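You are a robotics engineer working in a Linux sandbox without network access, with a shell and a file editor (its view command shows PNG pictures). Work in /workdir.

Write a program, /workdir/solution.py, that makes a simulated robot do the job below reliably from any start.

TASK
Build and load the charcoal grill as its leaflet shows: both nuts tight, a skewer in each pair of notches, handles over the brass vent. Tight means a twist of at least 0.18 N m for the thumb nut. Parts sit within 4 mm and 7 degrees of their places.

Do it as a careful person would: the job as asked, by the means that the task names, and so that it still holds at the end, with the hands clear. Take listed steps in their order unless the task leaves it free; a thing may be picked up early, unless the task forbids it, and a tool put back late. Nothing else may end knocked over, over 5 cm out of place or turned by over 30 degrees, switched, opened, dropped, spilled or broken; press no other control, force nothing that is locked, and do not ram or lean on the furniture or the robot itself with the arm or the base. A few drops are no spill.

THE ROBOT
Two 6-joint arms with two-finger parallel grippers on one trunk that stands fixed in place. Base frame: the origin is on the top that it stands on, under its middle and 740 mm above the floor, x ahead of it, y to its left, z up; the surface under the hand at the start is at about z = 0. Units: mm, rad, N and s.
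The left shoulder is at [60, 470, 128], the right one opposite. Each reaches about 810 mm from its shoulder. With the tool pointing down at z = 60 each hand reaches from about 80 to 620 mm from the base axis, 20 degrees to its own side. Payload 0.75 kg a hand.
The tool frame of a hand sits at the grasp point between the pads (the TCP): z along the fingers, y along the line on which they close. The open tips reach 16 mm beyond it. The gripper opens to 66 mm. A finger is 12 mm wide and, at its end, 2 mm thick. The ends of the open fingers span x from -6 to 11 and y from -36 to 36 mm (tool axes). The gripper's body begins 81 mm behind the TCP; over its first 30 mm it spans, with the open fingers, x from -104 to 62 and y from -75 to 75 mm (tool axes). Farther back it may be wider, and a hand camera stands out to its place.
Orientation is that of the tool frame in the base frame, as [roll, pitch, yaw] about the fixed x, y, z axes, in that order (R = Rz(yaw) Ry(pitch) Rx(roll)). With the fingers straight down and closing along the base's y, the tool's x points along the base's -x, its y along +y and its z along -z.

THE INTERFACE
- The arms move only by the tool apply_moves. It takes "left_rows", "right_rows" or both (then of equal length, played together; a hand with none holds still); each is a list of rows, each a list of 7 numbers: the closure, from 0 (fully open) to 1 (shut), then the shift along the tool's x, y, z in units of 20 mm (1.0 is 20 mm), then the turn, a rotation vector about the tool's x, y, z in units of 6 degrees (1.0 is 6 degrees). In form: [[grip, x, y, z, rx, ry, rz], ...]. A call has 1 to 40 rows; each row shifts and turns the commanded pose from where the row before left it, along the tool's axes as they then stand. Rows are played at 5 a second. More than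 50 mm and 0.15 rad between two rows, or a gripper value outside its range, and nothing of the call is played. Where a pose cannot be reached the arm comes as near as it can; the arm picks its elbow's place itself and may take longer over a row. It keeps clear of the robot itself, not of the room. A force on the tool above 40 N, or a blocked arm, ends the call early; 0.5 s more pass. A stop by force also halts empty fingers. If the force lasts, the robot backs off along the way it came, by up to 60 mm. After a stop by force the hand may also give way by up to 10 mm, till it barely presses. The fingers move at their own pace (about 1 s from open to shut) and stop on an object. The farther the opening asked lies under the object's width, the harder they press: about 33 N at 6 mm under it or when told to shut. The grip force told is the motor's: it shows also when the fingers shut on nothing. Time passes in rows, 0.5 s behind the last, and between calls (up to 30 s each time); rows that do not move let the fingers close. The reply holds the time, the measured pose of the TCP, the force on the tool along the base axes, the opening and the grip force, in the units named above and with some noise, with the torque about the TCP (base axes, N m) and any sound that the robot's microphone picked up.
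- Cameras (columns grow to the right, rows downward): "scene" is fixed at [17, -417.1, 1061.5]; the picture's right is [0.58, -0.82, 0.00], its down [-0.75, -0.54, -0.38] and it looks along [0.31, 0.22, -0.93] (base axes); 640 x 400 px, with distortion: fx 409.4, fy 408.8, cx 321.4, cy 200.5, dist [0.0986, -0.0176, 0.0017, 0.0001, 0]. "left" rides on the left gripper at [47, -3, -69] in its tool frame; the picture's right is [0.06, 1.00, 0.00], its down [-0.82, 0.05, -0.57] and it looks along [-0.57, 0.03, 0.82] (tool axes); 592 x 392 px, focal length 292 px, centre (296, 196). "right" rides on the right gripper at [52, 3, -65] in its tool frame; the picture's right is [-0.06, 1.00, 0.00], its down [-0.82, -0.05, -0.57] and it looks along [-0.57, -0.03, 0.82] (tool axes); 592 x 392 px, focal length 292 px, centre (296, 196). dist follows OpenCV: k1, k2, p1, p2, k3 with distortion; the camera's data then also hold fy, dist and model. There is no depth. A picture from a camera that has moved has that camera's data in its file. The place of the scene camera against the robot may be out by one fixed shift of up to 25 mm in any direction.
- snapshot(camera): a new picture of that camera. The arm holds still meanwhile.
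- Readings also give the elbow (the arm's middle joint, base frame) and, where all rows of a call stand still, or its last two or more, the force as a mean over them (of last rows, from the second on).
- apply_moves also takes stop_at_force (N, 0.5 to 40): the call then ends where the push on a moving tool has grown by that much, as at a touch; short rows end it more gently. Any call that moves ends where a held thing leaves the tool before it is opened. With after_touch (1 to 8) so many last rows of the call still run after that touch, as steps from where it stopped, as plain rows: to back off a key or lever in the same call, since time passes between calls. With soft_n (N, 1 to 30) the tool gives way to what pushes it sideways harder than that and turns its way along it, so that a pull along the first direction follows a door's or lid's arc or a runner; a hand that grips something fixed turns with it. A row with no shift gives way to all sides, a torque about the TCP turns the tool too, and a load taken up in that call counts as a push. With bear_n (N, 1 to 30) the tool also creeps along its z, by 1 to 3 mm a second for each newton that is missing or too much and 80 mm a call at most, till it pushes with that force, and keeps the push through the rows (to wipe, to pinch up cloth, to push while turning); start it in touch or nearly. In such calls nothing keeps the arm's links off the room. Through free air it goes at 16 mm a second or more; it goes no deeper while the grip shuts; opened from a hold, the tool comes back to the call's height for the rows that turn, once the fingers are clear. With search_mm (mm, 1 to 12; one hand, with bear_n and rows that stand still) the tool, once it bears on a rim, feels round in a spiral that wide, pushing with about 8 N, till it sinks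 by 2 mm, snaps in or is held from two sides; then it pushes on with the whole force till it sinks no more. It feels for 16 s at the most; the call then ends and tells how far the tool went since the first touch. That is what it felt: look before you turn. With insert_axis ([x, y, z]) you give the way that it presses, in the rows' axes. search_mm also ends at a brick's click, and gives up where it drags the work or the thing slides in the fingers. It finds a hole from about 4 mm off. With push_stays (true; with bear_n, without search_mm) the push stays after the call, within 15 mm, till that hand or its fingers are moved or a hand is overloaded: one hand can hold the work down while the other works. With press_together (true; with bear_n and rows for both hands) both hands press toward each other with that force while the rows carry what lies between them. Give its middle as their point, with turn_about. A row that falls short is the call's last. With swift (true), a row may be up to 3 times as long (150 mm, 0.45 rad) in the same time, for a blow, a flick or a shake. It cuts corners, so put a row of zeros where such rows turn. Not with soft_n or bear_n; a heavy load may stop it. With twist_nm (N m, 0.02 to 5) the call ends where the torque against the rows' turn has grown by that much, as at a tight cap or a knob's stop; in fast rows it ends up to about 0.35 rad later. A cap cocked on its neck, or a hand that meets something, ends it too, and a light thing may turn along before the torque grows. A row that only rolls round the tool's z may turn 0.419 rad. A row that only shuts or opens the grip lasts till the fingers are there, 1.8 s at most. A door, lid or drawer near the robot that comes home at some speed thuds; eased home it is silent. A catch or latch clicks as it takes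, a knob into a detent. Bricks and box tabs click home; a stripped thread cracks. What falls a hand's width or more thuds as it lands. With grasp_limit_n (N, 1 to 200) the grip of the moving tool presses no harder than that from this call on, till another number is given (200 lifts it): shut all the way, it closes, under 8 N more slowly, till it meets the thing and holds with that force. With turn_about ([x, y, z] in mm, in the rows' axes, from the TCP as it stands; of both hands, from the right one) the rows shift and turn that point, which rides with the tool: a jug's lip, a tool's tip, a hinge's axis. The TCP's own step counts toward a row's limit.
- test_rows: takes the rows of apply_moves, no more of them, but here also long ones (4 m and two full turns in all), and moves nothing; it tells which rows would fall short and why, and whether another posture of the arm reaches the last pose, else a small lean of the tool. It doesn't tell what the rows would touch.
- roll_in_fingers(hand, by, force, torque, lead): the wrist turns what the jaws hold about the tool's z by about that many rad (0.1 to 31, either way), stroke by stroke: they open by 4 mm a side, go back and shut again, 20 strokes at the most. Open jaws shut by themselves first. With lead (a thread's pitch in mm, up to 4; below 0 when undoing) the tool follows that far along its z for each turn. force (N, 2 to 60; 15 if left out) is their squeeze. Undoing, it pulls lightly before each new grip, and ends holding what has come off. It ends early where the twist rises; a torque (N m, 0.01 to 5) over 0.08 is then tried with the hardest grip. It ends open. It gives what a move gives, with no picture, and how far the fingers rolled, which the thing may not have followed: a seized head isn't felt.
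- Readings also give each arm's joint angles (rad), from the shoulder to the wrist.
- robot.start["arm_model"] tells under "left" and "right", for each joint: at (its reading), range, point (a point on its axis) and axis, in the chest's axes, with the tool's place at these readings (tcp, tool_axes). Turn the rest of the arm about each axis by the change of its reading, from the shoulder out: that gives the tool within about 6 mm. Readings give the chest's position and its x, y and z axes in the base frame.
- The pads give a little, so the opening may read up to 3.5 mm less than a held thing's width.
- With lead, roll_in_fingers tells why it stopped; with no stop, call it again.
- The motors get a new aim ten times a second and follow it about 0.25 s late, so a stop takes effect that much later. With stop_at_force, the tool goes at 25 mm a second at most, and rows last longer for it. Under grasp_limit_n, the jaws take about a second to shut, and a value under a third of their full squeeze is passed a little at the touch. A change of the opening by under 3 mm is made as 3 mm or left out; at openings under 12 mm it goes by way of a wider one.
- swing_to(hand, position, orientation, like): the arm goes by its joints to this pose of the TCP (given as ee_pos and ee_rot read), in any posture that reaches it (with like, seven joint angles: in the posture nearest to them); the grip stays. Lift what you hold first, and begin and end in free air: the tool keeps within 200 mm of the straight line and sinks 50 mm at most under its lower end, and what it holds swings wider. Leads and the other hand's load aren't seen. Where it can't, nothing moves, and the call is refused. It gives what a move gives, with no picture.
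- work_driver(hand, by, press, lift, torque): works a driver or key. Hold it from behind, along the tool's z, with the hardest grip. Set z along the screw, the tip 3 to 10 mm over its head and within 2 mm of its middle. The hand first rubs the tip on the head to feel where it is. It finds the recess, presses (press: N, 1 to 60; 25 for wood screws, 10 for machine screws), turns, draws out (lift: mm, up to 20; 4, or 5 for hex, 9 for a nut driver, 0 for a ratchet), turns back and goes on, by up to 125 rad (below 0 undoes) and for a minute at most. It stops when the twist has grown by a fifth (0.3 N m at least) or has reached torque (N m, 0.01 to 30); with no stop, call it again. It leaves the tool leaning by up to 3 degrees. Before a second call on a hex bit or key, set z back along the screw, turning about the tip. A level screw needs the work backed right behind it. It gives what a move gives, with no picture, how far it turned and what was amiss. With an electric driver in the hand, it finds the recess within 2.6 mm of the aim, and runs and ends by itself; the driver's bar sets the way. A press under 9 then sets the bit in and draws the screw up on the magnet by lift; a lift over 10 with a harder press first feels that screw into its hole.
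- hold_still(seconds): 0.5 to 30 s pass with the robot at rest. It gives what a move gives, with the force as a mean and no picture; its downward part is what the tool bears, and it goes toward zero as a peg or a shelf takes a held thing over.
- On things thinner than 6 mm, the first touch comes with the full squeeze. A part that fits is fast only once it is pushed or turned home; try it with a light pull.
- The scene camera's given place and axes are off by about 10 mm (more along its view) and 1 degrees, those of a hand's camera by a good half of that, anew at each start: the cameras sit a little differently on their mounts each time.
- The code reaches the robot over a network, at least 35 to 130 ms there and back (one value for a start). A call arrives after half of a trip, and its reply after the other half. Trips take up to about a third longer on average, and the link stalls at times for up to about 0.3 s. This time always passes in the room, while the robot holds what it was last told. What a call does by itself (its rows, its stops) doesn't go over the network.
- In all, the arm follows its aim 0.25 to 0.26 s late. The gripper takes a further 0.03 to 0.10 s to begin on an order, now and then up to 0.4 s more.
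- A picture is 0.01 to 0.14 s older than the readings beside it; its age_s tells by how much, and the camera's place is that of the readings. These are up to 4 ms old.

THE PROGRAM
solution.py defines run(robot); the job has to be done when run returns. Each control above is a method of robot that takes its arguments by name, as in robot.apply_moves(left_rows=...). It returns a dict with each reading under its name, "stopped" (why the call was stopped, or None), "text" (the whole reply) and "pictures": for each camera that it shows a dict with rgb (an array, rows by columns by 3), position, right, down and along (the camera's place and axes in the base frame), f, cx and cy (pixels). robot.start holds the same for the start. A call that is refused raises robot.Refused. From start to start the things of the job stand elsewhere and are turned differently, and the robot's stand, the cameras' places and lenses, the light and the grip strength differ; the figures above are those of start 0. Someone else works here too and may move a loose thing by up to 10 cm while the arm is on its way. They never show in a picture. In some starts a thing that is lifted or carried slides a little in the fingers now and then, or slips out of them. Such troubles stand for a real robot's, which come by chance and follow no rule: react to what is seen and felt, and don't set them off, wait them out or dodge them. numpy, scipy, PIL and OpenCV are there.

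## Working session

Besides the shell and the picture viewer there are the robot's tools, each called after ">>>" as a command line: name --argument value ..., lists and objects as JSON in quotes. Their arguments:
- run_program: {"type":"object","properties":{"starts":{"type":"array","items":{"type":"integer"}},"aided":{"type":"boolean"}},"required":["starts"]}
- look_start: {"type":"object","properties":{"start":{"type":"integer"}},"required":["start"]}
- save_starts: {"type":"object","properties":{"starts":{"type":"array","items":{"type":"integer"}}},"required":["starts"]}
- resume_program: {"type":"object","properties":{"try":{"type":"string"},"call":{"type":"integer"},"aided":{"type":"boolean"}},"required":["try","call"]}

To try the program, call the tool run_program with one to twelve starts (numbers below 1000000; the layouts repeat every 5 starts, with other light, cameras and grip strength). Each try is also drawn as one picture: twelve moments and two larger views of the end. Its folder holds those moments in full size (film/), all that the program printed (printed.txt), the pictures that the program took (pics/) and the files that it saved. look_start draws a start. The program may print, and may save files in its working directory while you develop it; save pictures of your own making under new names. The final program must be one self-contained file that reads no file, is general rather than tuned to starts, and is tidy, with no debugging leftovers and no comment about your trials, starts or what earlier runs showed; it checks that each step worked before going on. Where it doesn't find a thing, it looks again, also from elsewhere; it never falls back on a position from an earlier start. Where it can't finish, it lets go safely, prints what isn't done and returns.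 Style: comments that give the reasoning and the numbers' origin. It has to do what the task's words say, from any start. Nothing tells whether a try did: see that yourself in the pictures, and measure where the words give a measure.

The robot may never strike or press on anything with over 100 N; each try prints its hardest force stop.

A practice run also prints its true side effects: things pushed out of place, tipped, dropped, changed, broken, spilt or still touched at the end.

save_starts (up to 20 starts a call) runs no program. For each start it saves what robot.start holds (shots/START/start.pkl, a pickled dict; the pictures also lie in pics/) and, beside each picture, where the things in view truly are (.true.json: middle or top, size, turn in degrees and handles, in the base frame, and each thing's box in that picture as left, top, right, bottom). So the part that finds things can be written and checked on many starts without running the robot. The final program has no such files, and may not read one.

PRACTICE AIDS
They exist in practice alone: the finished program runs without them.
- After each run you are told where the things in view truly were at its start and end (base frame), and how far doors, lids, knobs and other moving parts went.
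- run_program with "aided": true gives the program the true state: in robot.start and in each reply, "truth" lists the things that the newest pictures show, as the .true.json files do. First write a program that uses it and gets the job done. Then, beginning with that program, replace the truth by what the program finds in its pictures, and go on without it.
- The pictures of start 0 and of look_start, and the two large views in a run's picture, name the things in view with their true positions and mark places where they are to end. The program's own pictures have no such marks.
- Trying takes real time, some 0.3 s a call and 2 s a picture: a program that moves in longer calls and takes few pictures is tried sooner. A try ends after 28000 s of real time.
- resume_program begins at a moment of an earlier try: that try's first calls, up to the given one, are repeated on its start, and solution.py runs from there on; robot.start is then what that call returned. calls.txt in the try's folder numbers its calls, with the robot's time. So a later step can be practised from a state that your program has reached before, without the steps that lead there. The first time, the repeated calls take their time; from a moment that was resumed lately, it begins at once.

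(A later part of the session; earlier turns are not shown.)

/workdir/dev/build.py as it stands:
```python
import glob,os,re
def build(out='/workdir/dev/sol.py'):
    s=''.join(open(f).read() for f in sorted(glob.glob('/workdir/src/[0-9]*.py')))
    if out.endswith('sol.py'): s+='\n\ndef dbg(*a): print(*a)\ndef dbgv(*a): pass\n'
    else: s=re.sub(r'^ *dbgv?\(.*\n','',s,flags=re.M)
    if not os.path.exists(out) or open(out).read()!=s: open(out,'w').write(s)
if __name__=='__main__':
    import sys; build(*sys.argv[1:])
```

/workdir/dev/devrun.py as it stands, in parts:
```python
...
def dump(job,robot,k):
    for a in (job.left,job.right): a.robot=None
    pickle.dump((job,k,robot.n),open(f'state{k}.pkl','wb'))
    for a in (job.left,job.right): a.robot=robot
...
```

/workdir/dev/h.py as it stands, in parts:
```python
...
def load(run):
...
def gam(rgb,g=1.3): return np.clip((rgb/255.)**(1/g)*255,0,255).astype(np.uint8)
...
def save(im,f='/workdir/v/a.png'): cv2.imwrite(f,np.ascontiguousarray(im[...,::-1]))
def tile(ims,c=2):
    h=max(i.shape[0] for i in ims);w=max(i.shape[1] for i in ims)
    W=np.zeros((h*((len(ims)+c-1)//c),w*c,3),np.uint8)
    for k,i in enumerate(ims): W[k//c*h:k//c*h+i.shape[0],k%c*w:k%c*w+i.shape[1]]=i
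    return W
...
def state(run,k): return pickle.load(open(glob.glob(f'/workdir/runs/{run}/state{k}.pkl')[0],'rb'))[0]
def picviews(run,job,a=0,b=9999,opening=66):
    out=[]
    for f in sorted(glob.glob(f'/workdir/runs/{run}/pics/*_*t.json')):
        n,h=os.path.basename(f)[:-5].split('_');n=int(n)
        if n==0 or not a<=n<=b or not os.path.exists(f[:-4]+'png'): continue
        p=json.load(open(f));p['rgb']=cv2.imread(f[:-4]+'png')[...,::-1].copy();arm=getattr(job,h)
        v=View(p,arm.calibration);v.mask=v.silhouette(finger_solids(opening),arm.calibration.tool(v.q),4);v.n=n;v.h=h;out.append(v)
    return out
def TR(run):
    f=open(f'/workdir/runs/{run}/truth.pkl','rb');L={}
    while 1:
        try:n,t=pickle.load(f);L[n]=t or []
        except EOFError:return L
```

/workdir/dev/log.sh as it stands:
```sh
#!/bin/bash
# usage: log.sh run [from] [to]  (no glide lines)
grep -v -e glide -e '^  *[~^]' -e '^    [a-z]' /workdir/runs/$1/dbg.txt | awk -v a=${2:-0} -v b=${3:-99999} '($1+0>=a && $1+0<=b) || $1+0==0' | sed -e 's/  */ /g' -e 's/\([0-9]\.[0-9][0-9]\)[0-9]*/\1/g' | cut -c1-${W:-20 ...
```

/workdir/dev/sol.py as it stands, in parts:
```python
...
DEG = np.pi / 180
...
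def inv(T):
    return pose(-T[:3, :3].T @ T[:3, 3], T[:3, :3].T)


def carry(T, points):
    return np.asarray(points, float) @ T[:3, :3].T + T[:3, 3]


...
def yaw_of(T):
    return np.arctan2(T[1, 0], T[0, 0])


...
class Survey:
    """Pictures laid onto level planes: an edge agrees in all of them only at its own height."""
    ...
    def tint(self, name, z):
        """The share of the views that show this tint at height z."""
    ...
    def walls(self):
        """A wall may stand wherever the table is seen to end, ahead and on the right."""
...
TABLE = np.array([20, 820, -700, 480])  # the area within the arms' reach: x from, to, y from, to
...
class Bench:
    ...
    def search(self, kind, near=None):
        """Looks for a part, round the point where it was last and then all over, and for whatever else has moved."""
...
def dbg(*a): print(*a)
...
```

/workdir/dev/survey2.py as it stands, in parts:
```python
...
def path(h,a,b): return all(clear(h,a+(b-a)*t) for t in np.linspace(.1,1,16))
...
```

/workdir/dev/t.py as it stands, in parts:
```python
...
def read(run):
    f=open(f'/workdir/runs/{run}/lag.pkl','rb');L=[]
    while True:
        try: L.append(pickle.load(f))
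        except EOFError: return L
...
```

```bash
cd /workdir; cat dev/h.py dev/show.py dev/ts.py dev/fin.py dev/ed.py
```

```text
import os;os.environ['OMP_NUM_THREADS']=os.environ['OPENBLAS_NUM_THREADS']='1'
import sys,pickle,json,time; sys.path.insert(0,'/workdir/dev')
import build;build.build()
import sol
from sol import *
cv2.setNumThreads(1)
np.set_printoptions(precision=2,suppress=True,linewidth=200)
def reading(o,h): return pose(o[h+'_ee_pos'],Rotation.from_euler('xyz',o[h+'_ee_rot']).as_matrix())
def load(run):
    log=pickle.load(open(f'/workdir/runs/{run}/log.pkl','rb'));s=log[0][2];out=[]
    C={h:Calibration(shift(60,470 if h=='left' else -470,128),inv(reading(s,h))@View.stated_pose(s['pictures'][h])) for h in('right','left')}
    for i,(n,kw,o) in enumerate(log):
        if 'left_ee_pos' in o: last=o
        if n=='snapshot' and kw['camera']!='scene':
            h=kw['camera'];p=o['pictures'][h];p['rgb']=cv2.imread(f'/workdir/runs/{run}/'+p['rgb'])[...,::-1].copy()
            v=View(p,C[h]);v.h=h;v.i=i;v.opening=last[h+'_opening'];out.append(v)
    return out,C,log
NAMES={'grill case':'case','long firebrick':'long brick','short firebrick':'short brick','fire grate':'grate','charcoal log':'log','brick clamp':'clamp','skewer rest':'rest','tuna skewer':'skewer'}
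def tobody(t):
    k=NAMES[t['name']];T=flat(*t['centre'][:2],t['foot_top_z'][0],(t['yaw']+(90 if k in('log','clamp','skewer') else 0))*DEG)
    return Body(k,T@shift(15) if k=='skewer' else T)
def truth(st):
    D={}
    for s in range(st%5,20,5):
        for c in('scene','left','right'):
            for t in json.load(open(f'/workdir/shots/{s}/pics/000_{c}.true.json'))['things']:
                if t['name'] in NAMES: D[(t['name'],*t['centre'])]=t
    B=[]
    for b in map(tobody,D.values()):
        if all(norm(b.T[:3,3]-o.T[:3,3])>10 for o in B):B.append(b)
    return B
def gam(rgb,g=1.3): return np.clip((rgb/255.)**(1/g)*255,0,255).astype(np.uint8)
def draw(v,scene,scale=1.5,g=1.3,only=None):
    im=gam(v.rgb,g);im[(v.mask>0)&(cv2.erode(v.mask,np.ones((3,3)))==0)]=(0,255,255)
    im=cv2.resize(im,None,fx=scale,fy=scale,interpolation=cv2.INTER_CUBIC)
    for b in only or scene:
        i=v.visible(b,scene)
        for u in (v.project(carry(b.T,b.shape.points[i]))+.5)*scale-.5: cv2.circle(im,(int(u[0]*16),int(u[1]*16)),10,(255,0,255),-1,cv2.LINE_AA,4)
    return im
def save(im,f='/workdir/v/a.png'): cv2.imwrite(f,np.ascontiguousarray(im[...,::-1]))
def tile(ims,c=2):
    h=max(i.shape[0] for i in ims);w=max(i.shape[1] for i in ims)
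    W=np.zeros((h*((len(ims)+c-1)//c),w*c,3),np.uint8)
    for k,i in enumerate(ims): W[k//c*h:k//c*h+i.shape[0],k%c*w:k%c*w+i.shape[1]]=i
    return W
def st6(d): return np.r_[d[:3],np.degrees(d[3:])]
def survey(st):
    vs,C,log=load(f'009_start{st}');V=[];D=pickle.load(open(f'/workdir/dev/cal{st}.pkl','rb'))
    for h,n in(('right',28),('left',26)):
        C[h].errors=D['err'][h];V+=[v for v in vs if v.h==h][:n]
    for v in V: v.T=v.calibration.camera(v.q);v.mask=v.silhouette(finger_solids(66),v.calibration.tool(v.q),4)
    return V,C,[Body(*b) for b in D['B']]
def ortho(V,P):
    A=[]
    for v in V:
        uv=v.project(P).astype(np.float32);im=cv2.remap(v.rgb,uv,None,cv2.INTER_LINEAR).astype(np.float16);im[~v.clear(uv)]=np.nan;A.append(im)
    return A
def ticks(im,a0,b1,s,t=50):
    im=np.ascontiguousarray(im)
    for x in np.arange(np.ceil(a0/t)*t,a0+im.shape[1]/s,t):
        cv2.putText(im,str(int(x)),(int((x-a0)*s)-8,12),0,.35,(255,255,0))
        for y in np.arange(np.floor(b1/t)*t,b1-im.shape[0]/s,-t): cv2.circle(im,(int((x-a0)*s),int((b1-y)*s)),1,(255,0,255),-1);cv2.putText(im,str(int(y)),(0,int((b1-y)*s)+4),0,.35,(255,255,0))
    return im
def runviews(run,state=0,n=None):
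    import glob
    job=pickle.load(open(f'/workdir/runs/{run}/state{state}.pkl','rb'))[0];V=[]
    for f in sorted(glob.glob(f'/workdir/runs/{run}/pics/*.png')):
        i,h=os.path.basename(f)[:-4].split('_')[:2]
        if h=='scene' or int(i)==0 or (n and not n(int(i))): continue
        p=json.load(open(f[:-3]+'json'));p['rgb']=cv2.imread(f)[...,::-1].copy()
        v=View(p,getattr(job,h).calibration);v.h=h;v.i=int(i);v.mask=v.silhouette(finger_solids(66),v.calibration.tool(v.q),4);V.append(v)
    return job,V
def dbgview(run,tag,opening=66,side='right'):
    """The view and bodies saved by dbgv."""
    import glob
    D=pickle.load(open(sorted(glob.glob(f'/workdir/runs/{run}/v/*{tag}*.pkl'))[0],'rb'))
    job=pickle.load(open(sorted(glob.glob(f'/workdir/runs/{run}/state*.pkl'))[0],'rb'))[0];best=[]
    for f in glob.glob(f'/workdir/runs/{run}/pics/*.png'):
        h=os.path.basename(f)[:-4].split('_')[1]
        if h=='scene': continue
        p=json.load(open(f[:-3]+'json'));c=getattr(job,h).calibration
        best.append((norm(c.read_joints(View.stated_pose(p)@inv(c.mount))-D['q']),f,p,c))
    _,f,p,c=min(best,key=lambda b:b[0]);p['rgb']=cv2.imread(f)[...,::-1].copy()
    v=View(p,c);v.mask=v.silhouette(finger_solids(opening),c.tool(v.q),4)
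    return v,[Body(*b) for b in D['B']]
import glob
def state(run,k): return pickle.load(open(glob.glob(f'/workdir/runs/{run}/state{k}.pkl')[0],'rb'))[0]
def picviews(run,job,a=0,b=9999,opening=66):
    out=[]
    for f in sorted(glob.glob(f'/workdir/runs/{run}/pics/*_*t.json')):
        n,h=os.path.basename(f)[:-5].split('_');n=int(n)
        if n==0 or not a<=n<=b or not os.path.exists(f[:-4]+'png'): continue
        p=json.load(open(f));p['rgb']=cv2.imread(f[:-4]+'png')[...,::-1].copy();arm=getattr(job,h)
        v=View(p,arm.calibration);v.mask=v.silhouette(finger_solids(opening),arm.calibration.tool(v.q),4);v.n=n;v.h=h;out.append(v)
    return out
def TR(run):
    f=open(f'/workdir/runs/{run}/truth.pkl','rb');L={}
    while 1:
        try:n,t=pickle.load(f);L[n]=t or []
        except EOFError:return L
import sys,glob,cv2,numpy as np
run=sys.argv[1];ims=[]
for t in sys.argv[2:]:
    r=run
    if ':' in t: r,t=t.split(':')
    ims.append(cv2.imread(sorted(glob.glob(f'/workdir/runs/{r}/v/*{t}*.jpg'))[0]))
c=2 if len(ims)>1 else 1;h,w=ims[0].shape[:2]
W=np.zeros((h*((len(ims)+c-1)//c),w*c,3),np.uint8)
for k,i in enumerate(ims): W[k//c*h:k//c*h+h,k%c*w:k%c*w+w]=i
cv2.imwrite('/workdir/v/a.png',W)
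import sys;sys.path.insert(0,'/workdir/dev')
from h import *
run,name,a,b=sys.argv[1:5];L=TR(run);C=state(run,7).case.T;prev=None;out=[]
for n,ts in L.items():
    if int(a)<=n<=int(b):
        cur=sorted((*carry(inv(C),t['centre']).round(1).tolist(),t['yaw'],t.get('tilt')) for t in ts if name in t['name'] and norm(carry(inv(C),t['centre'])[:2]/(140,75))<1.1)
        if cur and cur!=prev: out.append(f'{n}:{cur}');prev=cur
print(run,' '.join(out).replace(', ',' '))
"""true final errors of each part in the case's frame (aided runs): last truth seen near each place"""
import sys;sys.path.insert(0,'/workdir/dev')
from h import *
N=dict(NAMES);N['thumb nut']='nut'
for run in sys.argv[1:]:
    L=TR(run);last={}
    for n,ts in L.items():
        c=[t for t in ts if t['name']=='grill case']
        if c: case=c[0]
    j=state(run,20);C=j.case.T.copy();C[:2,3]=(C[:2,3]+case['centre'][:2])/2 if norm(C[:2,3]-case['centre'][:2])<.8 else case['centre'][:2]
    dy=(case['yaw']-yaw_of(C)/DEG+90)%180-90;C=C@turn(z=(dy-np.clip(dy,-.4,.4))*DEG)
    out=[]
    for k,(kind,place) in enumerate(STEPS):
        G=C@place@shift(*SHAPES[kind].centre)
        for n,ts in L.items():
            for t in ts:
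                if N.get(t['name'])==kind and norm(t['centre']-G[:3,3])<15: last[k]=(carry(inv(G),t['centre']),t.get('tilt'))
        if k in last: p,t=last[k];out.append(f'{kind[:3]} {p[0]:.0f},{p[1]:.0f}'+(f' t{t}' if t and t>2 and t!=11 else '')+('!' if norm(p[:2])>3 else ''))
    print(run[-2:],' | '.join(out).replace('-0','0'))
def sub(f,a,b,n=1):
    f='/workdir/'+f;s=open(f).read(); assert s.count(a)>=1,(f,a); open(f,'w').write(s.replace(a,b,n))
def cut(f,a,b,new):
    """replace from the start of a up to (not including) b; b None = end"""
    f='/workdir/'+f;s=open(f).read();i=s.index(a);j=len(s) if b is None else s.index(b,i);open(f,'w').write(s[:i]+new+s[j:])
```

```bash
cd /workdir; for r in $(ls runs | grep -E '^0(3|4|5)'); do [ -f runs/$r/dbg.txt ] || continue; grep -A1 "slipped out" runs/$r/dbg.txt | grep -q . && { grep -v -e glide runs/$r/dbg.txt | awk -v r=$r '/gripped/{g=$1} /slipped out/{s=$0; n=$1; printf "%s +%d %s %s %s |", r, n-g, $4,$5,$1; f=1; next} f&&/TRUTH/{sub(/.*differs/,""); gsub(/  */," "); print; f=0} f&&($1>n+12){print ""; f=0} END{if(f)print ""}'; }; done | cut -c1-120
```

```text
043_start25 +1 long brick 223 | long brick [156. 0. 39.] yaw 0.0 tilt 0 72
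043_start25 +1 log slipped 508 | log [496. -56. 13.] yaw -8.0 tilt 60 91
043_start25 +1 skewer slipped 1026 |
046_start32 +-869 slipped out raise |046_start32 +-869 slipped out sol.Trouble: |
049_start43 +1 long brick 255 | long brick [149. -5. 39.] yaw 30.0 tilt 0 90
049_start43 +1 grate slipped 408 | grate [ 532. -399. 9.] yaw -99.0 tilt 0 91
049_start44 +1 log slipped 485 | log [462. -42. 13.] yaw 179.0 tilt 180 56
051_start45 +1 long brick 292 | long brick [155. 1. 39.] yaw 2.0 tilt 0 46
051_start45 +3 log slipped 562 | log [ 504. -229. 13.] yaw 178.0 tilt 120 140
051_start45 +1 nut slipped 872 |
051_start45 +1 rest slipped 989 | rest [ 349. -200. 7.] yaw -86.0 tilt 90 89
051_start46 +1 log slipped 367 | log [ 496. -250. 13.] yaw 16.0 tilt 60 78
051_start47 +1 long brick 128 | long brick [188. 46. 9.] yaw 37.0 tilt 90 129
051_start52 +3 clamp slipped 583 | clamp [218. -93. 95.] yaw 27.0 tilt 0 53
051_start53 +1 nut slipped 639 |
```

```bash
cd /workdir; W=220 dev/log.sh 051_start47 112 180; echo; W=220 dev/log.sh 051_start52 570 740 | grep -v -e lowered -e feel
```

```text
114 hold long brick [ 0. -0. 0. 0. -0. -0.] 0.89 0.97 17.4
118 grip right 44 [-0. 0.] [ 0. 0. 54.]
123 check long brick [-1.1 -0.3 -0. 0. 0. -0. ] [('long brick', 1.0, 66.0)]
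125 check long brick [ 0.2 -0.2 -0. 0. 0. 0. ] [('long brick', 0.96, 68.0)]
127 gripped long brick 17.4
128 !! apply_moves ['stopped in row 12 (right hand): the held thing left the tool; the commanded pose is now the measured one']
128 TROUBLE a long brick slipped out of the fingers
129 TRUTH differs long brick [188. 46. 9.] yaw 37.0 tilt 90 129
142 searching ['long brick'] [182.4 -0.3 89.9]
142 long brick [(0.2, 0.22), (0.19, 0.2), (0.19, 0.16)]
151 searching ['long brick'] [182.4 -0.3 89.9]
151 long brick [(0.15, 0.26), (0.1, 0.25), (0.07, 0.25), (0.14, 0.23), (0.18, 0.23)]

570 grip right 66 [-0. 0.] [0. 0. 4.]
575 check clamp [-0.5 0.4 0. -0. -0. -0. ] [('clamp', 0.99, 140.0)]
578 check clamp [ 0.1 0. 0. -0. -0. 0. ] [('clamp', 0.94, 140.0)]
580 gripped clamp 54.3
582 hold clamp [ 0. -0. 0. -0. -0. -0.] 0.92 0.91 54.3
583 !! apply_moves ['stopped in row 21 (right hand): the held thing left the tool; the commanded pose is now the measured one']
583 TROUBLE a clamp slipped out of the fingers
584 TRUTH differs clamp [218. -93. 95.] yaw 27.0 tilt 0 53
597 searching ['clamp'] [ 224.9 -109.9 131. ]
597 clamp []
605 searching ['clamp'] [ 224.9 -109.9 131. ]
605 clamp []
637 searching ['clamp'] [ 224.9 -109.9 131. ]
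637 clamp [(0.29, 0.13)]
672 searching ['clamp'] None
672 clamp [(0.44, 0.13)]
704 searching ['clamp'] None
704 clamp []
704 grip left 66 [15. 6.] [0. 0. 7.]
708 check clamp [ 0.5 -0.1 0. 0. -0. 0. ] [('clamp', 0.55, 191.0)]
712 check clamp [ 0.8 0.1 0. 0. -0. -0. ] [('clamp', 0.64, 142.0)]
715 gripped clamp 54.0
717 hold clamp [-0. -0. 0. -0. 0. 0.] 0.35 0.53 54.0
717 spot [120. 0.] 60
720 hold clamp [-0.1 -1.5 0.9 -3.1 -0.4 0.2] 0.18 0.5 54.0
724 grip right 66 [-0. 0.] [0. 0. 4.]
729 TRUTH differs clamp [197. -96. 68.] yaw 63.0 tilt 60 134
729 check clamp [-1. -0.1 0. 0. 0. 0. ] [('clamp', 0.61, 142.0)]
731 check clamp [-0.7 0.2 0. 0. 0. 0. ] [('clamp', 0.65, 139.0)]
734 gripped clamp 54.3
736 hold clamp [ 0. 0. 0. 0. -0. 0.] 0.52 0.49 54.3
739 hold clamp [0. 0. 0. 0. 0. 0.] 0.55 0.55 54.3
739 sight [-0.2 0.3 -0. -0. 0. -0.1] (0.62, 130)
740 stud [-0.3 0.2 -0. ]
```

```bash
cd /workdir; W=200 dev/log.sh 051_start47 100 114; ls runs/051_start52 | head -40 | tr '\n' ' '; ls runs/051_start52/pics | grep scene.png | tr '\n' ' '; python - <<'E'
import sys;sys.path.insert(0,'dev')
from h import *
for r,n in(('051_start52',584),('051_start47',129),('051_start45',990)):
    L=TR(r)
    for t in L[n]:
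        if r.endswith('52') and ('clamp' in t['name'] or 'case' in t['name']) or (t.get('tilt') or 0)>80: print(r,t)
E
grep -m1 survey runs/051_start52/dbg.txt | sed 's/array//g;s/  */ /g' | cut -c1-1500
```

```text
100 grill [ 0.1 0. -0. 0. 0. -0.1] 0.83
100 placed long brick [ 0.8 0.3 -2.9 0.7 -0.1 -0.1] 0.97
100 == STEP 1 long brick t 258.4 real 513 cpu 49
100 grip left 44 [-0. 0.] [ 0. 0. 54.]
105 check long brick [ 0.2 -0.1 0. 0. 0. 0. ] [('short brick', 0.0, 0.0), ('short brick', 0.58, 113.0), ('clamp', 0.72, 114.0), ('long brick', 1.0, 73.0)]
107 check long brick [-0.3 0.3 -0. -0. 0. 0. ] [('short brick', 0.0, 0.0), ('short brick', 0.8, 107.0), ('clamp', 0.8, 89.0), ('long brick', 1.0, 73.0)]
109 gripped long brick 17.4
111 hold long brick [ 0. 0. 0. 0. -0. -0.] 0.79 0.96 17.4
111 spot [180. 0.] -150
114 hold long brick [ 0. -0. 0. 0. -0. -0.] 0.89 0.97 17.4
calls.txt dbg.txt film film.png lag.pkl pics printed.txt solution.py state0.pkl state1.pkl state10.pkl state10_1119.pkl state10_1363.pkl state10_1597.pkl state10_1692.pkl state10_1926.pkl state10_2173.pkl state10_584.pkl state10_883.pkl state2.pkl state20.pkl state3.pkl state3_237.pkl state4.pkl state5.pkl state6.pkl state6_400.pkl state7.pkl state8.pkl state9.pkl truth.pkl v 000_scene.png 1182_scene.png 1429_scene.png 1665_scene.png 1761_scene.png 1997_scene.png 2246_scene.png 2259_scene.png 274_scene.png 446_scene.png 636_scene.png 942_scene.png 051_start52 {'name': 'grill case', 'centre': [270.0, -140.0, 53.0], 'size': [272.0, 131.0, 106.0], 'yaw': -98.0, 'tilt': 0, 'foot_top_z': [0.0, 107.0]}
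051_start52 {'name': 'brick clamp', 'centre': [218.0, -93.0, 95.0], 'size': [55.0, 133.0, 27.0], 'yaw': 27.0, 'tilt': 0, 'foot_top_z': [82.0, 109.0]}
051_start52 {'name': 'brick clamp', 'centre': [589.0, 129.0, 14.0], 'size': [55.0, 133.0, 27.0], 'yaw': -58.0, 'tilt': 0, 'foot_top_z': [0.0, 27.0]}
051_start47 {'name': 'long firebrick', 'centre': [188.0, 46.0, 9.0], 'size': [106.0, 18.0, 78.0], 'yaw': 37.0, 'tilt': 90, 'foot_top_z': [0.0, 18.0]}
051_start45 {'name': 'skewer rest', 'centre': [349.0, -200.0, 7.0], 'size': [208.0, 14.0, 20.0], 'yaw': -86.0, 'tilt': 90, 'foot_top_z': [0.0, 14.0]}
65 survey 30 elbow room 123.39806485484297 [] [('case', ([ 268., -140., 0.]), 83, 0.85), ('long brick', ([444., 47., -0.]), 1, 0.89), ('long brick', ([403., 100., -0.]), 175, 0.86), ('long brick', ([253., 42., -0.]), 2, 0.84), ('long brick', ([230., 103., -0.]), 167, 0.88), ('short brick', ([227., 153., -0.]), 169, 0.93), ('short brick', ([343., 173., -0.]), 157, 0.91), ('nut', ([ 437., -346., 0.]), 95, 0.93), ('nut', ([ 379., -301., 0.]), 139, 0.91), ('skewer', ([ 292., -500., 4.]), 1, 0.91), ('skewer', ([ 289., -363., 4.]), 1, 0.89), ('skewer', ([ 290., -409., 4.]), 1, 0.86), ('skewer', ([ 291., -455., 4.]), 1, 0.87), ('clamp', ([189., 245., 0.]), -27, 0.87), ('clamp', ([586., 131., 0.]), -148, 0.61), ('rest', ([ 436., -165., -0.]), 90, 0.91), ('rest', ([ 380., -158., -0.]), 83, 0.89), ('grate', ([ 459., -472., -0.]), 94, 0.93), ('log', ([ 482., -152., 0.]), 99, 0.92), ('log', ([ 488., -242., 0.]), 79, 0.91), ('log', ([495., -19., 0.]), 103, 0.86), ('leaflet', ([ 536., -160., 0.]), -2, 0), ('wall', ([731., -81., 0.]), -2, 0), ('wall', ([ 366., -613., 0.]), -92, 0)]
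```

```bash
cd /workdir; python - <<'E'
import sys;sys.path.insert(0,'dev')
from h import *
ims=[]
for f in ('runs/051_start52/pics/636_scene.png',sorted(glob.glob('runs/051_start47/pics/*_scene.png'),key=lambda f:int(os.path.basename(f).split('_')[0]))[1],sorted(glob.glob('runs/051_start45/pics/*_scene.png'),key=lambda f:int(os.path.basename(f).split('_')[0]))[-1]):
    im=cv2.imread(f)[...,::-1];ims.append(gam(im))
ims.append(cv2.resize(cv2.imread(sorted(glob.glob('runs/051_start52/v/0597_search*.jpg'))[1])[...,::-1],(640,400)))
save(tile(ims))
E
```

```text
(no output)
```

View /workdir/v/a.png

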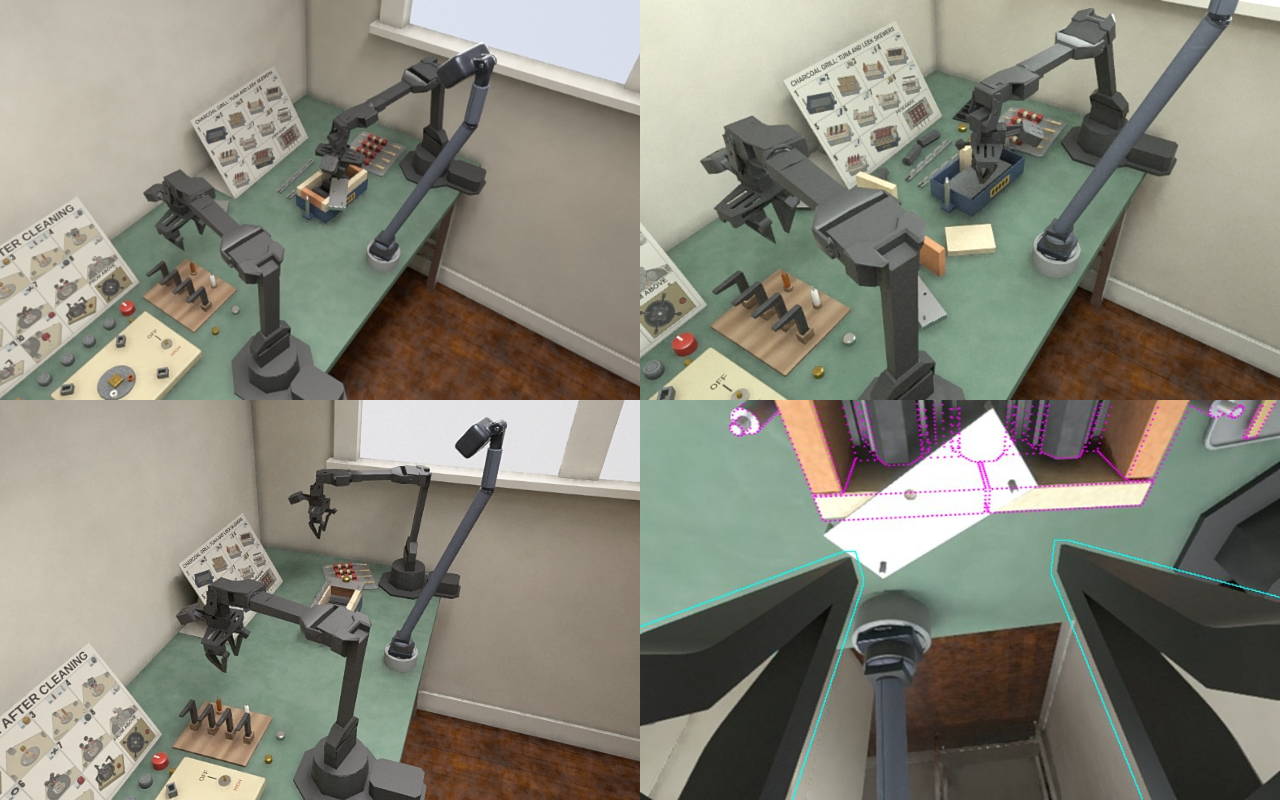

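```bash
cd /workdir; W=260 dev/log.sh 051_start53 420 460; echo; W=260 dev/log.sh 051_start39 505 545; echo;  W=200 dev/log.sh 051_start59 1015 1036; for s in 48 53; do grep -m1 survey runs/051_start$s/dbg.txt | sed 's/array//g;s/  */ /g' | grep -o "('leaflet.*"; done
```

```text
422 hold log [0. 0. 0. 0. 0. 0.] 0.57 0.64 28.6
422 sight [-0. 0.9 -0. 0. -0. 0. ] (0.63, 158)
424 hold log [ 0. -0. 0. 0. -0. 0.] 0.72 0.78 28.6
425 led in [ 0.1 0.6 48.8 0. -0. 0. ]
429 lowered 0 0 7.68 [-0. 0.3 7.7 0. -0. -0. ] 28.6
430 hold log [ 0.1 0.1 1.3 1.2 -0.1 0.1] 0.58 0.89 28.6
438 grill [-0.5 0. -0. -0. 0. -0. ] 0.78
438 placed log [ 3.7 0.4 -1.4 1.9 -0.3 -0.1] 0.88
439 !! apply_moves ['the right upper arm leant on something, up to 22 N']
441 !! apply_moves ['the right upper arm leant on something, up to 41 N', 'hardest press of base, trunk or arm so far: 41 N', 'stops so far: 1', 'stopped in row 3 (right hand): the arm was blocked (upper arm on something outside); the commanded pose is now the
441 TROUBLE the right arm was stopped in row 3 (right hand): the arm was blocked (upper arm on something outside); the commanded pose is now the measured one
444 !! apply_moves ['the right upper arm leant on something, up to 4 N']
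445 !! apply_moves ['the right upper arm leant on something, up to 5 N']
454 grill [ 0.5 0.3 -0. 0. -0. -0.2] 0.90
454 placed log [ 3.6 -0.1 -1.3 4.7 -0.1 -0.1] 0.87
458 grill [ 0.2 0.1 -0. 0. -0. -0.1] 0.91
458 placed log [ 3.7 0.8 -2.8 9.7 -0.2 -0.1] 0.88
458 == STEP 8 log t 932.3 real 1336 cpu 78
458 grip right 50 [-0. 0.] [0. 0. 8.]

506 check clamp [-0.7 0.2 0. -0. -0. 0. ] [('clamp', 1.0, 162.0)]
508 check clamp [-0.1 -0.2 0. -0. -0. -0. ] [('clamp', 1.0, 140.0)]
512 gripped clamp 54.2
514 hold clamp [-0. -0. -0. -0. -0. -0.] 0.91 0.89 54.2
517 hold clamp [ 0. -0. 0. -0. -0. 0.] 0.73 0.79 54.2
517 sight [ 0.2 -0.3 0. -0. -0. 0.5] (0.40, 90)
521 grill [ 0.1 -0.1 -0. 0. -0. -0.4] 0.24
525 grill [ 0.2 -0.1 -0. 0. -0. -0.3] 0.19
529 grill [ 0.2 -0. -0. 0. -0. -0.4] 0.15
529 TROUBLE the grill is not to be seen
531 spot [160. 0.] -150
535 hold clamp [ 0. -0. 0. -0. -0. 0.] 0.85 0.9 54.2
541 grip right 66 [15. 0.] [0. 0. 4.]
545 check clamp [ 0.1 -1.2 0. -0. -0. 0. ] [('clamp', 0.99, 161.0)]

1016 hold skewer [ 0.1 0.3 -1.6 0.2 -0.3 -0.5] 0.28 0.65 7.8
1019 hold skewer [-0. 0. 0. 0. 0. 0.] 0.68 0.79 7.8
1019 sight [-0.1 -0.4 -0. 0. -0. 0. ] (0.68, 229)
1021 hold skewer [-0. 0. 0. 0. 0. 0.] 0.73 0.84 7.8
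1021 pins [-54. -3. 9.] [54. 0. 9.]
1024 led in [-0.1 0.2 0.5 0. 0. -0. ]
1025 lowered 0 0 0.14 [-0.1 -0.3 0.1 -0. 0. -0. ] 7.5
1026 hold skewer [-0. -0. 0. -0. 0. 0.] 0.7 0.88 7.5
1034 grill [ 0.3 -0.1 0. 0. -0. -0. ] 0.79
1034 placed skewer [-2.5 0.6 0.1 95.4 0.7 0.6] 0.88
('leaflet', ([542., -97., 0.]), 4, 0), ('wall', ([739., -46., 0.]), 4, 0), ('wall', ([ 426., -570., 0.]), -86, 0)]
('leaflet', ([544., -94., 0.]), 4, 0), ('wall', ([740., -58., 0.]), 4, 0), ('wall', ([ 455., -577., 0.]), -83, 0)]
```

```bash
cd /workdir; for s in 52:228:237 53:226:235; do IFS=: read r a b <<<$s; awk -v a=$a -v b=$b '$1>=a&&$1<=b' runs/051_start$r/dbg.txt | sed 's/  */ /g' | cut -c1-170; echo; done; for r in runs/04[3-9]* runs/051*; do grep -m1 " survey" $r/dbg.txt | sed 's/array//g;s/  */ /g' | awk -v r=${r##*start} '{w=$0; sub(/.*\(.wall.,/,"",w); printf "%d L%d %.0f %s\n", r, r%5, $6, w}'; done | sort -k2,2 -s | tr -d '()[].' | awk '{printf "%s %s room%s y%s yaw%s | ", $1,$2,$3,$5,$7}'
```

```text
228 glide [ 0.1 -0.8 1.6] [-0. -0.1 -0.1] [ 0.8 2.6 1.1 -0.5 -4.7 2. ] [ 0. -1. -1. 0. 1. 0.]
229 hold long brick [ 0. 0. -0. -0. -0. -0.] 0.92 1.0 17.3
232 hold long brick [ 0. -0. -0. 0. -0. -0.] 0.94 1.0 17.3
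232 sight [ 0.3 0. -0. 0. -0. 0. ] (0.9384741591468417, 159)
233 glide [ 0.2 -0.5 -0.1] [-0. 0.1 -0.1] [ 0.7 -0.3 -0.1 0.6 -1.5 1.4] [ 0. 1. 1. -1. -1. 1.]
234 hold long brick [ 0. -0. -0. 0. -0. -0.] 0.94 0.9 17.3
235 glide [ 0. -3.1 -0.6] [-0. 0.4 -0. ] [ 2.4 3.4 -7.4 1.8 -3.7 2.1] [ 1. 1. -1. 0. 1. 1.]
236 glide [ 7.2 -4.1 -0.8] [0.1 0.5 1. ] [17.3 -2.8 1.3 4.1 -5.5 -1.5] [ 1. -1. 1. 1. -1. 1.]
236 TROUBLE the long brick meets something on its way in

226 glide [ 1. -0.4 -0.4] [-0. -0.1 0.2] [ 1.6 1.6 -3.9 1.2 3.7 -2.6] [-0. -1. -1. -0. 1. 0.]
227 hold long brick [ 3.2 0.9 -1.9 0.7 -3.1 0.5] 0.67 0.94 17.3
230 hold long brick [-5.9 -0.5 4.9 -0.9 5.5 -1. ] 0.74 0.95 17.3
230 sight [-0.4 0. -0. 0. -0. -0.2] (0.9609306409130816, 201)
231 glide [ 0.1 -0.3 -0.2] [-0.1 0.1 0.1] [ 0.4 -1.2 1.1 0.2 -2.9 -1.4] [-1. 1. 1. 1. -1. -1.]
232 hold long brick [-0. -0. -0. 0. 0. -0.] 0.9 0.85 17.3
233 glide [ 3.4 -3.4 -0.5] [-0.1 0.7 0.4] [ 8.1 -1.7 0.9 6.6 -10.1 -0.6] [ 1. 1. -1. -0. 1. 1.]
234 glide [ 9.6 -2.1 0. ] [0.8 0.2 0.3] [18.1 -1.3 1.6 13.3 5.7 7.5] [ 1. -1. 1. 1. -1. 1.]
234 TROUBLE the long brick meets something on its way in

25 L0 room128 y-610, yaw-92, | 35 L0 room117 y-611, yaw-92, | 40 L0 room118 y-611, yaw-91, | 45 L0 room112 y-608, yaw-92, | 50 L0 room119 y-612, yaw-92, | 31 L1 room123 y-564, yaw-86, | 36 L1 room112 y-565, yaw-86, | 41 L1 room115 y-565, yaw-85, | 46 L1 room114 y-565, yaw-85, | 51 L1 room116 y-566, yaw-85, | 32 L2 room136 y-613, yaw-92, | 32 L2 room135 y-613, yaw-92, | 37 L2 room124 y-611, yaw-91, | 42 L2 room122 y-614, yaw-92, | 47 L2 room123 y-612, yaw-92, | 52 L2 room123 y-613, yaw-92, | 33 L3 room129 y-572, yaw-86, | 38 L3 room117 y-570, yaw-86, | 43 L3 room114 y-569, yaw-86, | 48 L3 room114 y-570, yaw-86, | 53 L3 room144 y-577, yaw-83, | 29 L4 room116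 y-597, yaw-92, | 34 L4 room113 y-598, yaw-92, | 29 L4 room115 y-597, yaw-92, | 39 L4 room112 y-596, yaw-92, | 44 L4 room112 y-597, yaw-92, | 39 L4 room112 y-598, yaw-92, | 49 L4 room112 y-599, yaw-92, | 54 L4 room112 y-598, yaw-92, | 59 L4 room112 y-598, yaw-92, | 
```

```bash
cd /workdir; cat > dev/w1.py <<'E'
import sys;sys.path.insert(0,'/workdir/dev')
from h import *
from multiprocessing import Pool
def one(run):
    job=state(run,0);n=int(re.search(r'survey (\d+)',open(f'/workdir/runs/{run}/dbg.txt').read())[1])
    V=sorted(picviews(run,job,0,150),key=lambda v:v.n)[:30]
    S=Survey(V,[],TABLE)
    return run,S.tint('green',0),[b.T for b in job.room if b.kind=='wall'],job.right.calibration.errors[6:9]
if __name__=='__main__':
    runs=[os.path.basename(r) for r in sorted(glob.glob('/workdir/runs/049*')+glob.glob('/workdir/runs/051*'))]
    R=Pool(4).map(one,runs);pickle.dump(R,open('/workdir/dev/greens.pkl','wb'))
    save(tile([np.dstack([r[1][:330]]*3) for r in R if r[0][-2:] in('53','48','45','50')]))
E
nproc; time python dev/w1.py
```

```text
2multiprocessing.pool.RemoteTraceback: 
"""
Traceback (most recent call last):
  File "/workdir/dev/w1.py", line 5, in one
    job=state(run,0);n=int(re.search(r'survey (\d+)',open(f'/workdir/runs/{run}/dbg.txt').read())[1])
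  File "/workdir/dev/h.py", line 87, in state
    def state(run,k): return pickle.load(open(glob.glob(f'/workdir/runs/{run}/state{k}.pkl')[0],'rb'))[0]
                                              ~~~~~~~~~~~~~~~~~~~~~~~~~~~~~~~~~~~~~~~~~~~~~~^^^
IndexError: list index out of range
"""

The above exception was the direct cause of the following exception:

Traceback (most recent call last):
  File "/workdir/dev/w1.py", line 11, in <module>
    R=Pool(4).map(one,runs);pickle.dump(R,open('/workdir/dev/greens.pkl','wb'))
IndexError: list index out of range

real	0m11.327s
user	0m16.426s
sys	0m1.714s
```

View /workdir/v/a.png

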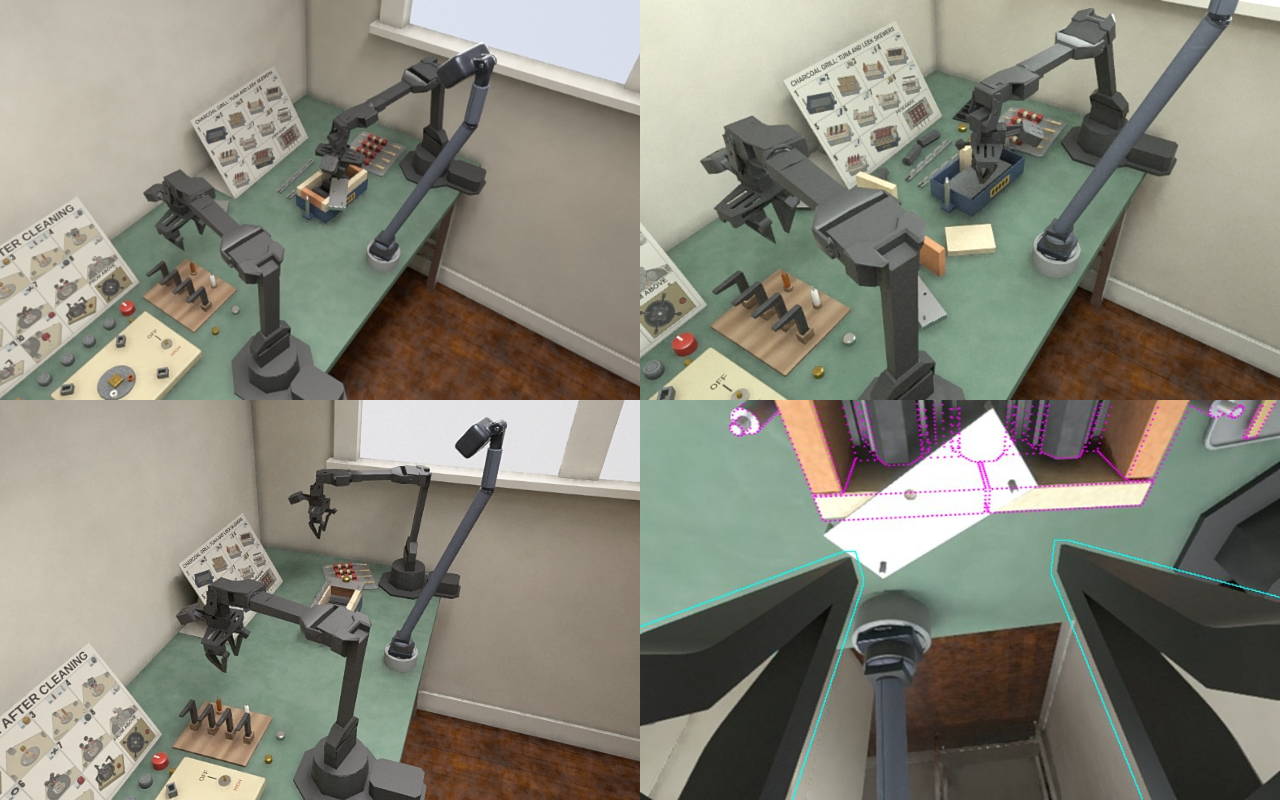

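```bash
cd /workdir; sed -i "s#+glob.glob('/workdir/runs/051\*'))\]#+glob.glob('/workdir/runs/051*')) if os.path.exists(r+'/state0.pkl')]#; s/Pool(4)/Pool(2)/" dev/w1.py; python dev/w1.py && echo ok
```

```text
ok
```

View /workdir/v/a.png

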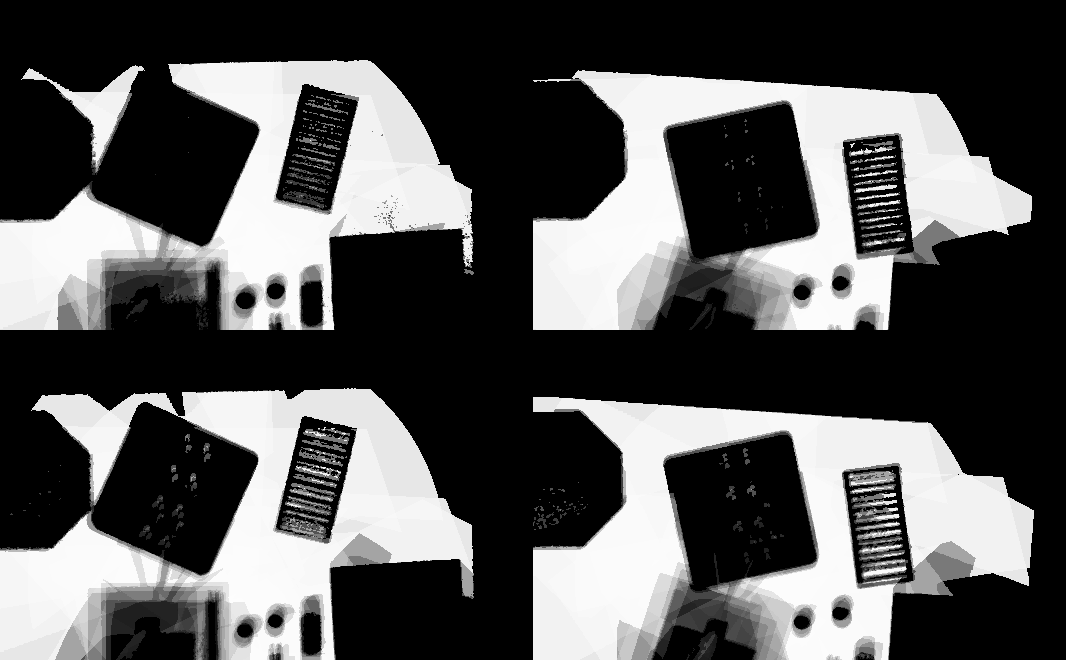

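```bash
cd /workdir; cat > dev/w2.py <<'E'
import sys;sys.path.insert(0,'/workdir/dev')
from h import *
for run,g,W,e in sorted(pickle.load(open('/workdir/dev/greens.pkl','rb')),key=lambda r:int(r[0][-2:])%5):
    S=Survey([],[],TABLE);S.tint_maps['green',0]=g;w=S.walls()
    sh=np.array([60,-470,128])+e
    print(run[-2:],'old',round(-carry(inv(W[1]),sh)[0]),round(yaw_of(W[1])/DEG,1),'new',round(-carry(inv(w[1].T),sh)[0]),round(yaw_of(w[1].T)/DEG,1),round(yaw_of(w[0].T)/DEG,1),end=' | ')
E
python dev/w2.py; ls runs/051_start39/v | sed -n '/0517/,/0541/p' | grep jpg | tr '\n' ' '; grep -n "force" runs/051_start39/dbg.txt | cut -c1-330; grep -h "!!" runs/051*/dbg.txt | sed 's/^[0-9]* //; s/[0-9.-]\+/N/g' | cut -c1-140| sort | uniq -c | sort -rn | head -20
```

```text
35 old 130 -91.5 new 126 -91.8 -1.0 | 40 old 131 -91.2 new 129 -91.0 -1.0 | 45 old 125 -92.0 new 127 -91.2 -1.2 | 50 old 131 -91.5 new 130 -91.2 -1.0 | 36 old 123 -85.5 new 124 -86.0 4.5 | 41 old 127 -85.0 new 127 -85.5 4.5 | 46 old 125 -85.2 new 125 -85.8 4.5 | 51 old 128 -85.0 new 128 -85.5 4.8 | 37 old 137 -91.0 new 139 -91.5 -1.5 | 42 old 134 -92.2 new 137 -92.0 -1.2 | 47 old 135 -91.5 new 136 -91.8 -1.5 | 52 old 135 -91.8 new 138 -91.8 -1.5 | 38 old 130 -85.5 new 128 -86.2 4.5 | 43 old 127 -85.8 new 130 -85.8 4.2 | 48 old 127 -86.0 new 130 -86.0 4.2 | 53 old 157 -82.8 new 131 -86.0 4.5 | 44 old 116 -91.8 new 118 -91.8 -3.0 | 39 old 114 -92.2 new 117 -92.0 -2.0 | 49 old 116 -92.0 new 115 -92.2 -1.8 | 54 old 113 -92.5 new 117 -92.0 -1.8 | 59 old 115 -92.0 new 116 -92.2 -1.5 | 0517_hold.jpg 0535_hold.jpg 0545_check.jpg 0547_check.jpg 0552_hold.jpg 0555_hold.jpg 0558_hold.jpg 0568_hold.jpg 0576_placed0.jpg 0576_placed1.jpg 0576_placed2.jpg 0581_check.jpg 0583_check.jpg 0587_hold.jpg 0590_hold.jpg 0599_check.jpg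 0601_check.jpg 0606_hold.jpg 0610_hold.jpg 0613_hold.jpg 0624_hold.jpg 0632_placed0.jpg 0632_placed1.jpg 0632_placed2.jpg 0636_check.jpg 0638_check.jpg 0642_hold.jpg 0645_hold.jpg 0647_hold.jpg 0650_hold.jpg 0654_nut.jpg 0672_nut.jpg 0686_nut.jpg 0700_nut.jpg 0714_nut.jpg 0728_nut.jpg 0738_nut.jpg 0752_nut.jpg 0763_nut.jpg 0773_check.jpg 0775_check.jpg 0784_search0.jpg 0784_search1.jpg 0784_search2.jpg 0784_search3.jpg 0793_check.jpg 0795_check.jpg 0800_hold.jpg 0803_hold.jpg 0805_hold.jpg 0809_hold.jpg 0813_nut.jpg 0832_nut.jpg 0855_nut.jpg 0875_nut.jpg 0885_nut.jpg 0895_check.jpg 0897_check.jpg 0904_hold.jpg 0907_hold.jpg 0909_hold.jpg 0925_hold.jpg 0933_placed0.jpg 0933_placed1.jpg 0933_placed2.jpg 0937_check.jpg 0939_check.jpg 0943_hold.jpg 0946_hold.jpg 0948_hold.jpg 0958_hold.jpg 0966_placed0.jpg 0966_placed1.jpg 0966_placed2.jpg 0970_check.jpg 0972_check.jpg 0976_hold.jpg 0979_hold.jpg 0981_hold.jpg 0981_rests.jpg 0988_hold.jpg 0996_placed0.jpg 0996_placed1.jpg 0996_placed2.jpg 1000_check.jpg 1002_check.jpg 1006_hold.jpg 1009_hold.jpg 1011_hold.jpg 1011_rests.jpg 1015_hold.jpg 1023_placed0.jpg 1023_placed1.jpg 1023_placed2.jpg 1028_check.jpg 1030_check.jpg 1034_hold.jpg 1037_hold.jpg 1039_hold.jpg 1039_rests.jpg 1044_hold.jpg 1052_placed0.jpg 1052_placed1.jpg 1052_placed2.jpg 1056_check.jpg 1058_check.jpg 1062_hold.jpg 1065_hold.jpg 1067_hold.jpg 1067_rests.jpg 1071_hold.jpg 1079_placed0.jpg 1079_placed1.jpg 1079_placed2.jpg 510:735 !! roll_in_fingers ['stops so far: 1, the hardest at 40 N', 'stopped: the force on the tool passed its limit at 40 N (the readings are from after the stop); the commanded pose is now the measured one', 'fingers rolled: 0.0', 'strokes: 1']
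     41 !! roll_in_fingers ['fingers rolled: N', 'strokes: N', 'stopped: the twist at the wrist rose to the torque asked for']
     33 !! apply_moves ['stopped in row N (right hand): the torque grew by the amount asked; the commanded pose is now the measured one']
     12 !! roll_in_fingers ['fingers rolled: N', 'strokes: N']
      7 !! apply_moves ['stopped in row N (right hand): the held thing left the tool; the commanded pose is now the measured one']
      3 !! apply_moves ['the right upper arm leant on something, up to N N']
      1 !! roll_in_fingers ['stops so far: N, the hardest at N N', 'stopped: the force on the tool passed its limit at N N (the readings are from af
      1 !! apply_moves ['the right upper arm leant on something, up to N N', 'hardest press of base, trunk or arm so far: N N', 'stops so far: N', '
      1 !! apply_moves ['heard: thud', 'stopped in row N (right hand): the held thing left the tool; the commanded pose is now the measured one']
```

```bash
cd /workdir; python dev/fin.py $(ls runs | grep ^051 | grep -v -e 47 -e 52) | sed 's/ | /|/g' | tr '|' '\n' | awk '/^[0-9]/{printf "\n%s:",$1} /!|t[0-9]|log/{printf " %s;",$0}'; echo; for s in 53:408:438 50:372:401; do IFS=: read r a b <<<$s; W=170 dev/log.sh 051_start$r $a $b; python dev/ts.py 051_start$r log $a $b; done; W=170 dev/log.sh 051_start39 714 765
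```

```text
39: log 3,0; log 0,-2; log 0,0;
45: log 0,2; log 2,0 t120; log 0,0;
46: log -1,0 t60; log -1,-1; log 0,1;
48: log 1,0; log -1,-1; log 0,-1;
49: log 2,0; log -1,0; log 0,0;
50: log 4,0!; log 1,-1; log 0,0;
51: log 1,1; log -1,-1; log -1,0;
53: log 4,0!; log 0,-2; log -1,-1;
54: log 2,1; log 0,-1; log -1,0;
59: log 1,0; log -1,-2; log -1,0;
409 check log [-0.2 0.3 0. 0. 0. 0. ] [('nut', 0.0, 0.0), ('nut', 0.0, 0.0), ('rest', 0.68, 274.0), ('log', 0.87, 91.0), ('log', 0.75, 91.0)]
412 check log [-0.1 -0.3 0. 0. 0. -0. ] [('nut', 0.0, 0.0), ('nut', 0.0, 0.0), ('rest', 0.91, 249.0), ('log', 0.79, 83.0), ('log', 0.76, 91.0)]
417 gripped log 28.6
419 hold log [ 0. -0. 0. 0. -0. 0.] 0.75 0.82 28.6
422 hold log [0. 0. 0. 0. 0. 0.] 0.57 0.64 28.6
422 sight [-0. 0.9 -0. 0. -0. 0. ] (0.63, 158)
424 hold log [ 0. -0. 0. 0. -0. 0.] 0.72 0.78 28.6
425 led in [ 0.1 0.6 48.8 0. -0. 0. ]
429 lowered 0 0 7.68 [-0. 0.3 7.7 0. -0. -0. ] 28.6
430 hold log [ 0.1 0.1 1.3 1.2 -0.1 0.1] 0.58 0.89 28.6
438 grill [-0.5 0. -0. -0. 0. -0. ] 0.78
438 placed log [ 3.7 0.4 -1.4 1.9 -0.3 -0.1] 0.88
051_start53 422:[(50.0 -1.4 136.0 -72.0 0)] 424:[(49.3 -0.1 119.0 -72.0 0)] 430:[(50.3 -0.4 70.0 -72.0 0)] 433:[(49.3 3.1 60.0 -72.0 0)]
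375 check log [-0.3 -0.3 -0. -0. 0. 0. ] [('rest', 0.75, 136.0), ('rest', 0.96, 78.0), ('log', 0.95, 91.0), ('log', 0.98, 49.0)]
377 check log [-0.1 -0.3 -0. -0. 0. 0. ] [('rest', 0.4, 83.0), ('rest', 0.7, 82.0), ('log', 0.84, 91.0), ('log', 0.72, 36.0)]
380 gripped log 28.5
382 hold log [-0. -0. 0. -0. -0. 0.] 0.8 0.78 28.5
385 hold log [ 0. -0. -0. -0. -0. 0.] 0.68 0.65 28.5
385 sight [ 0.2 0.4 -0. 0. -0. -0.4] (0.84, 94)
387 hold log [ 0. -0. -0. -0. -0. 0.] 0.47 0.52 28.5
388 led in [ 0.3 0.5 48.9 -0. 0. -0. ]
392 lowered 0 0 7.10 [ 0.3 0.2 7.1 0. -0. 0. ] 28.5
393 hold log [-0.4 0.2 0.6 0.1 0.5 -0.5] 0.29 0.53 28.5
401 grill [-0.3 0.1 -0. 0. 0. -0. ] 0.87
401 placed log [ 3. -0.5 -0.5 -4.9 -0. 0.1] 0.88
401 == STEP 8 log t 844.7 real 1258 cpu 77
401 grip right 50 [-0. 0.] [0. 0. 8.]
051_start50 385:[(53.7 -0.9 135.0 -89.0 0)] 387:[(53.7 -2.9 115.0 -90.0 0)] 393:[(53.7 -1.9 69.0 -90.0 0)] 396:[(53.7 1.1 60.0 -90.0 0)]
714 nut [125.2 0.4 98.6] 1.33 0 (0.97, 75)
722 !! apply_moves ['stopped in row 11 (right hand): the torque grew by the amount asked; the commanded pose is now the measured one']
722 stroke -0.07 23.9 [-0.6 -2.5 18.2] True
725 !! roll_in_fingers ['fingers rolled: 0.48', 'strokes: 2', 'stopped: the twist at the wrist rose to the torque asked for']
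728 nut [125.1 2.2 98.2] 0.90 1 (0.87, 75)
735 !! roll_in_fingers ['stops so far: 1, the hardest at 40 N', 'stopped: the force on the tool passed its limit at 40 N (the readings are from after the stop); the comma
738 nut [125. 2.1 98.2] 0.92 0 (0.86, 82)
746 !! apply_moves ['stopped in row 3 (right hand): the torque grew by the amount asked; the commanded pose is now the measured one']
746 stroke -2.63 22.6 [ 9. 3. 18.7] True
749 !! roll_in_fingers ['fingers rolled: 0.20', 'strokes: 2', 'stopped: the twist at the wrist rose to the torque asked for']
752 nut [125.2 1.9 98.1] 0.83 1 (0.91, 74)
760 !! roll_in_fingers ['fingers rolled: 0.07', 'strokes: 2', 'stopped: the twist at the wrist rose to the torque asked for']
763 nut [125.1 1.9 98.3] 0.97 2 (0.88, 79)
```

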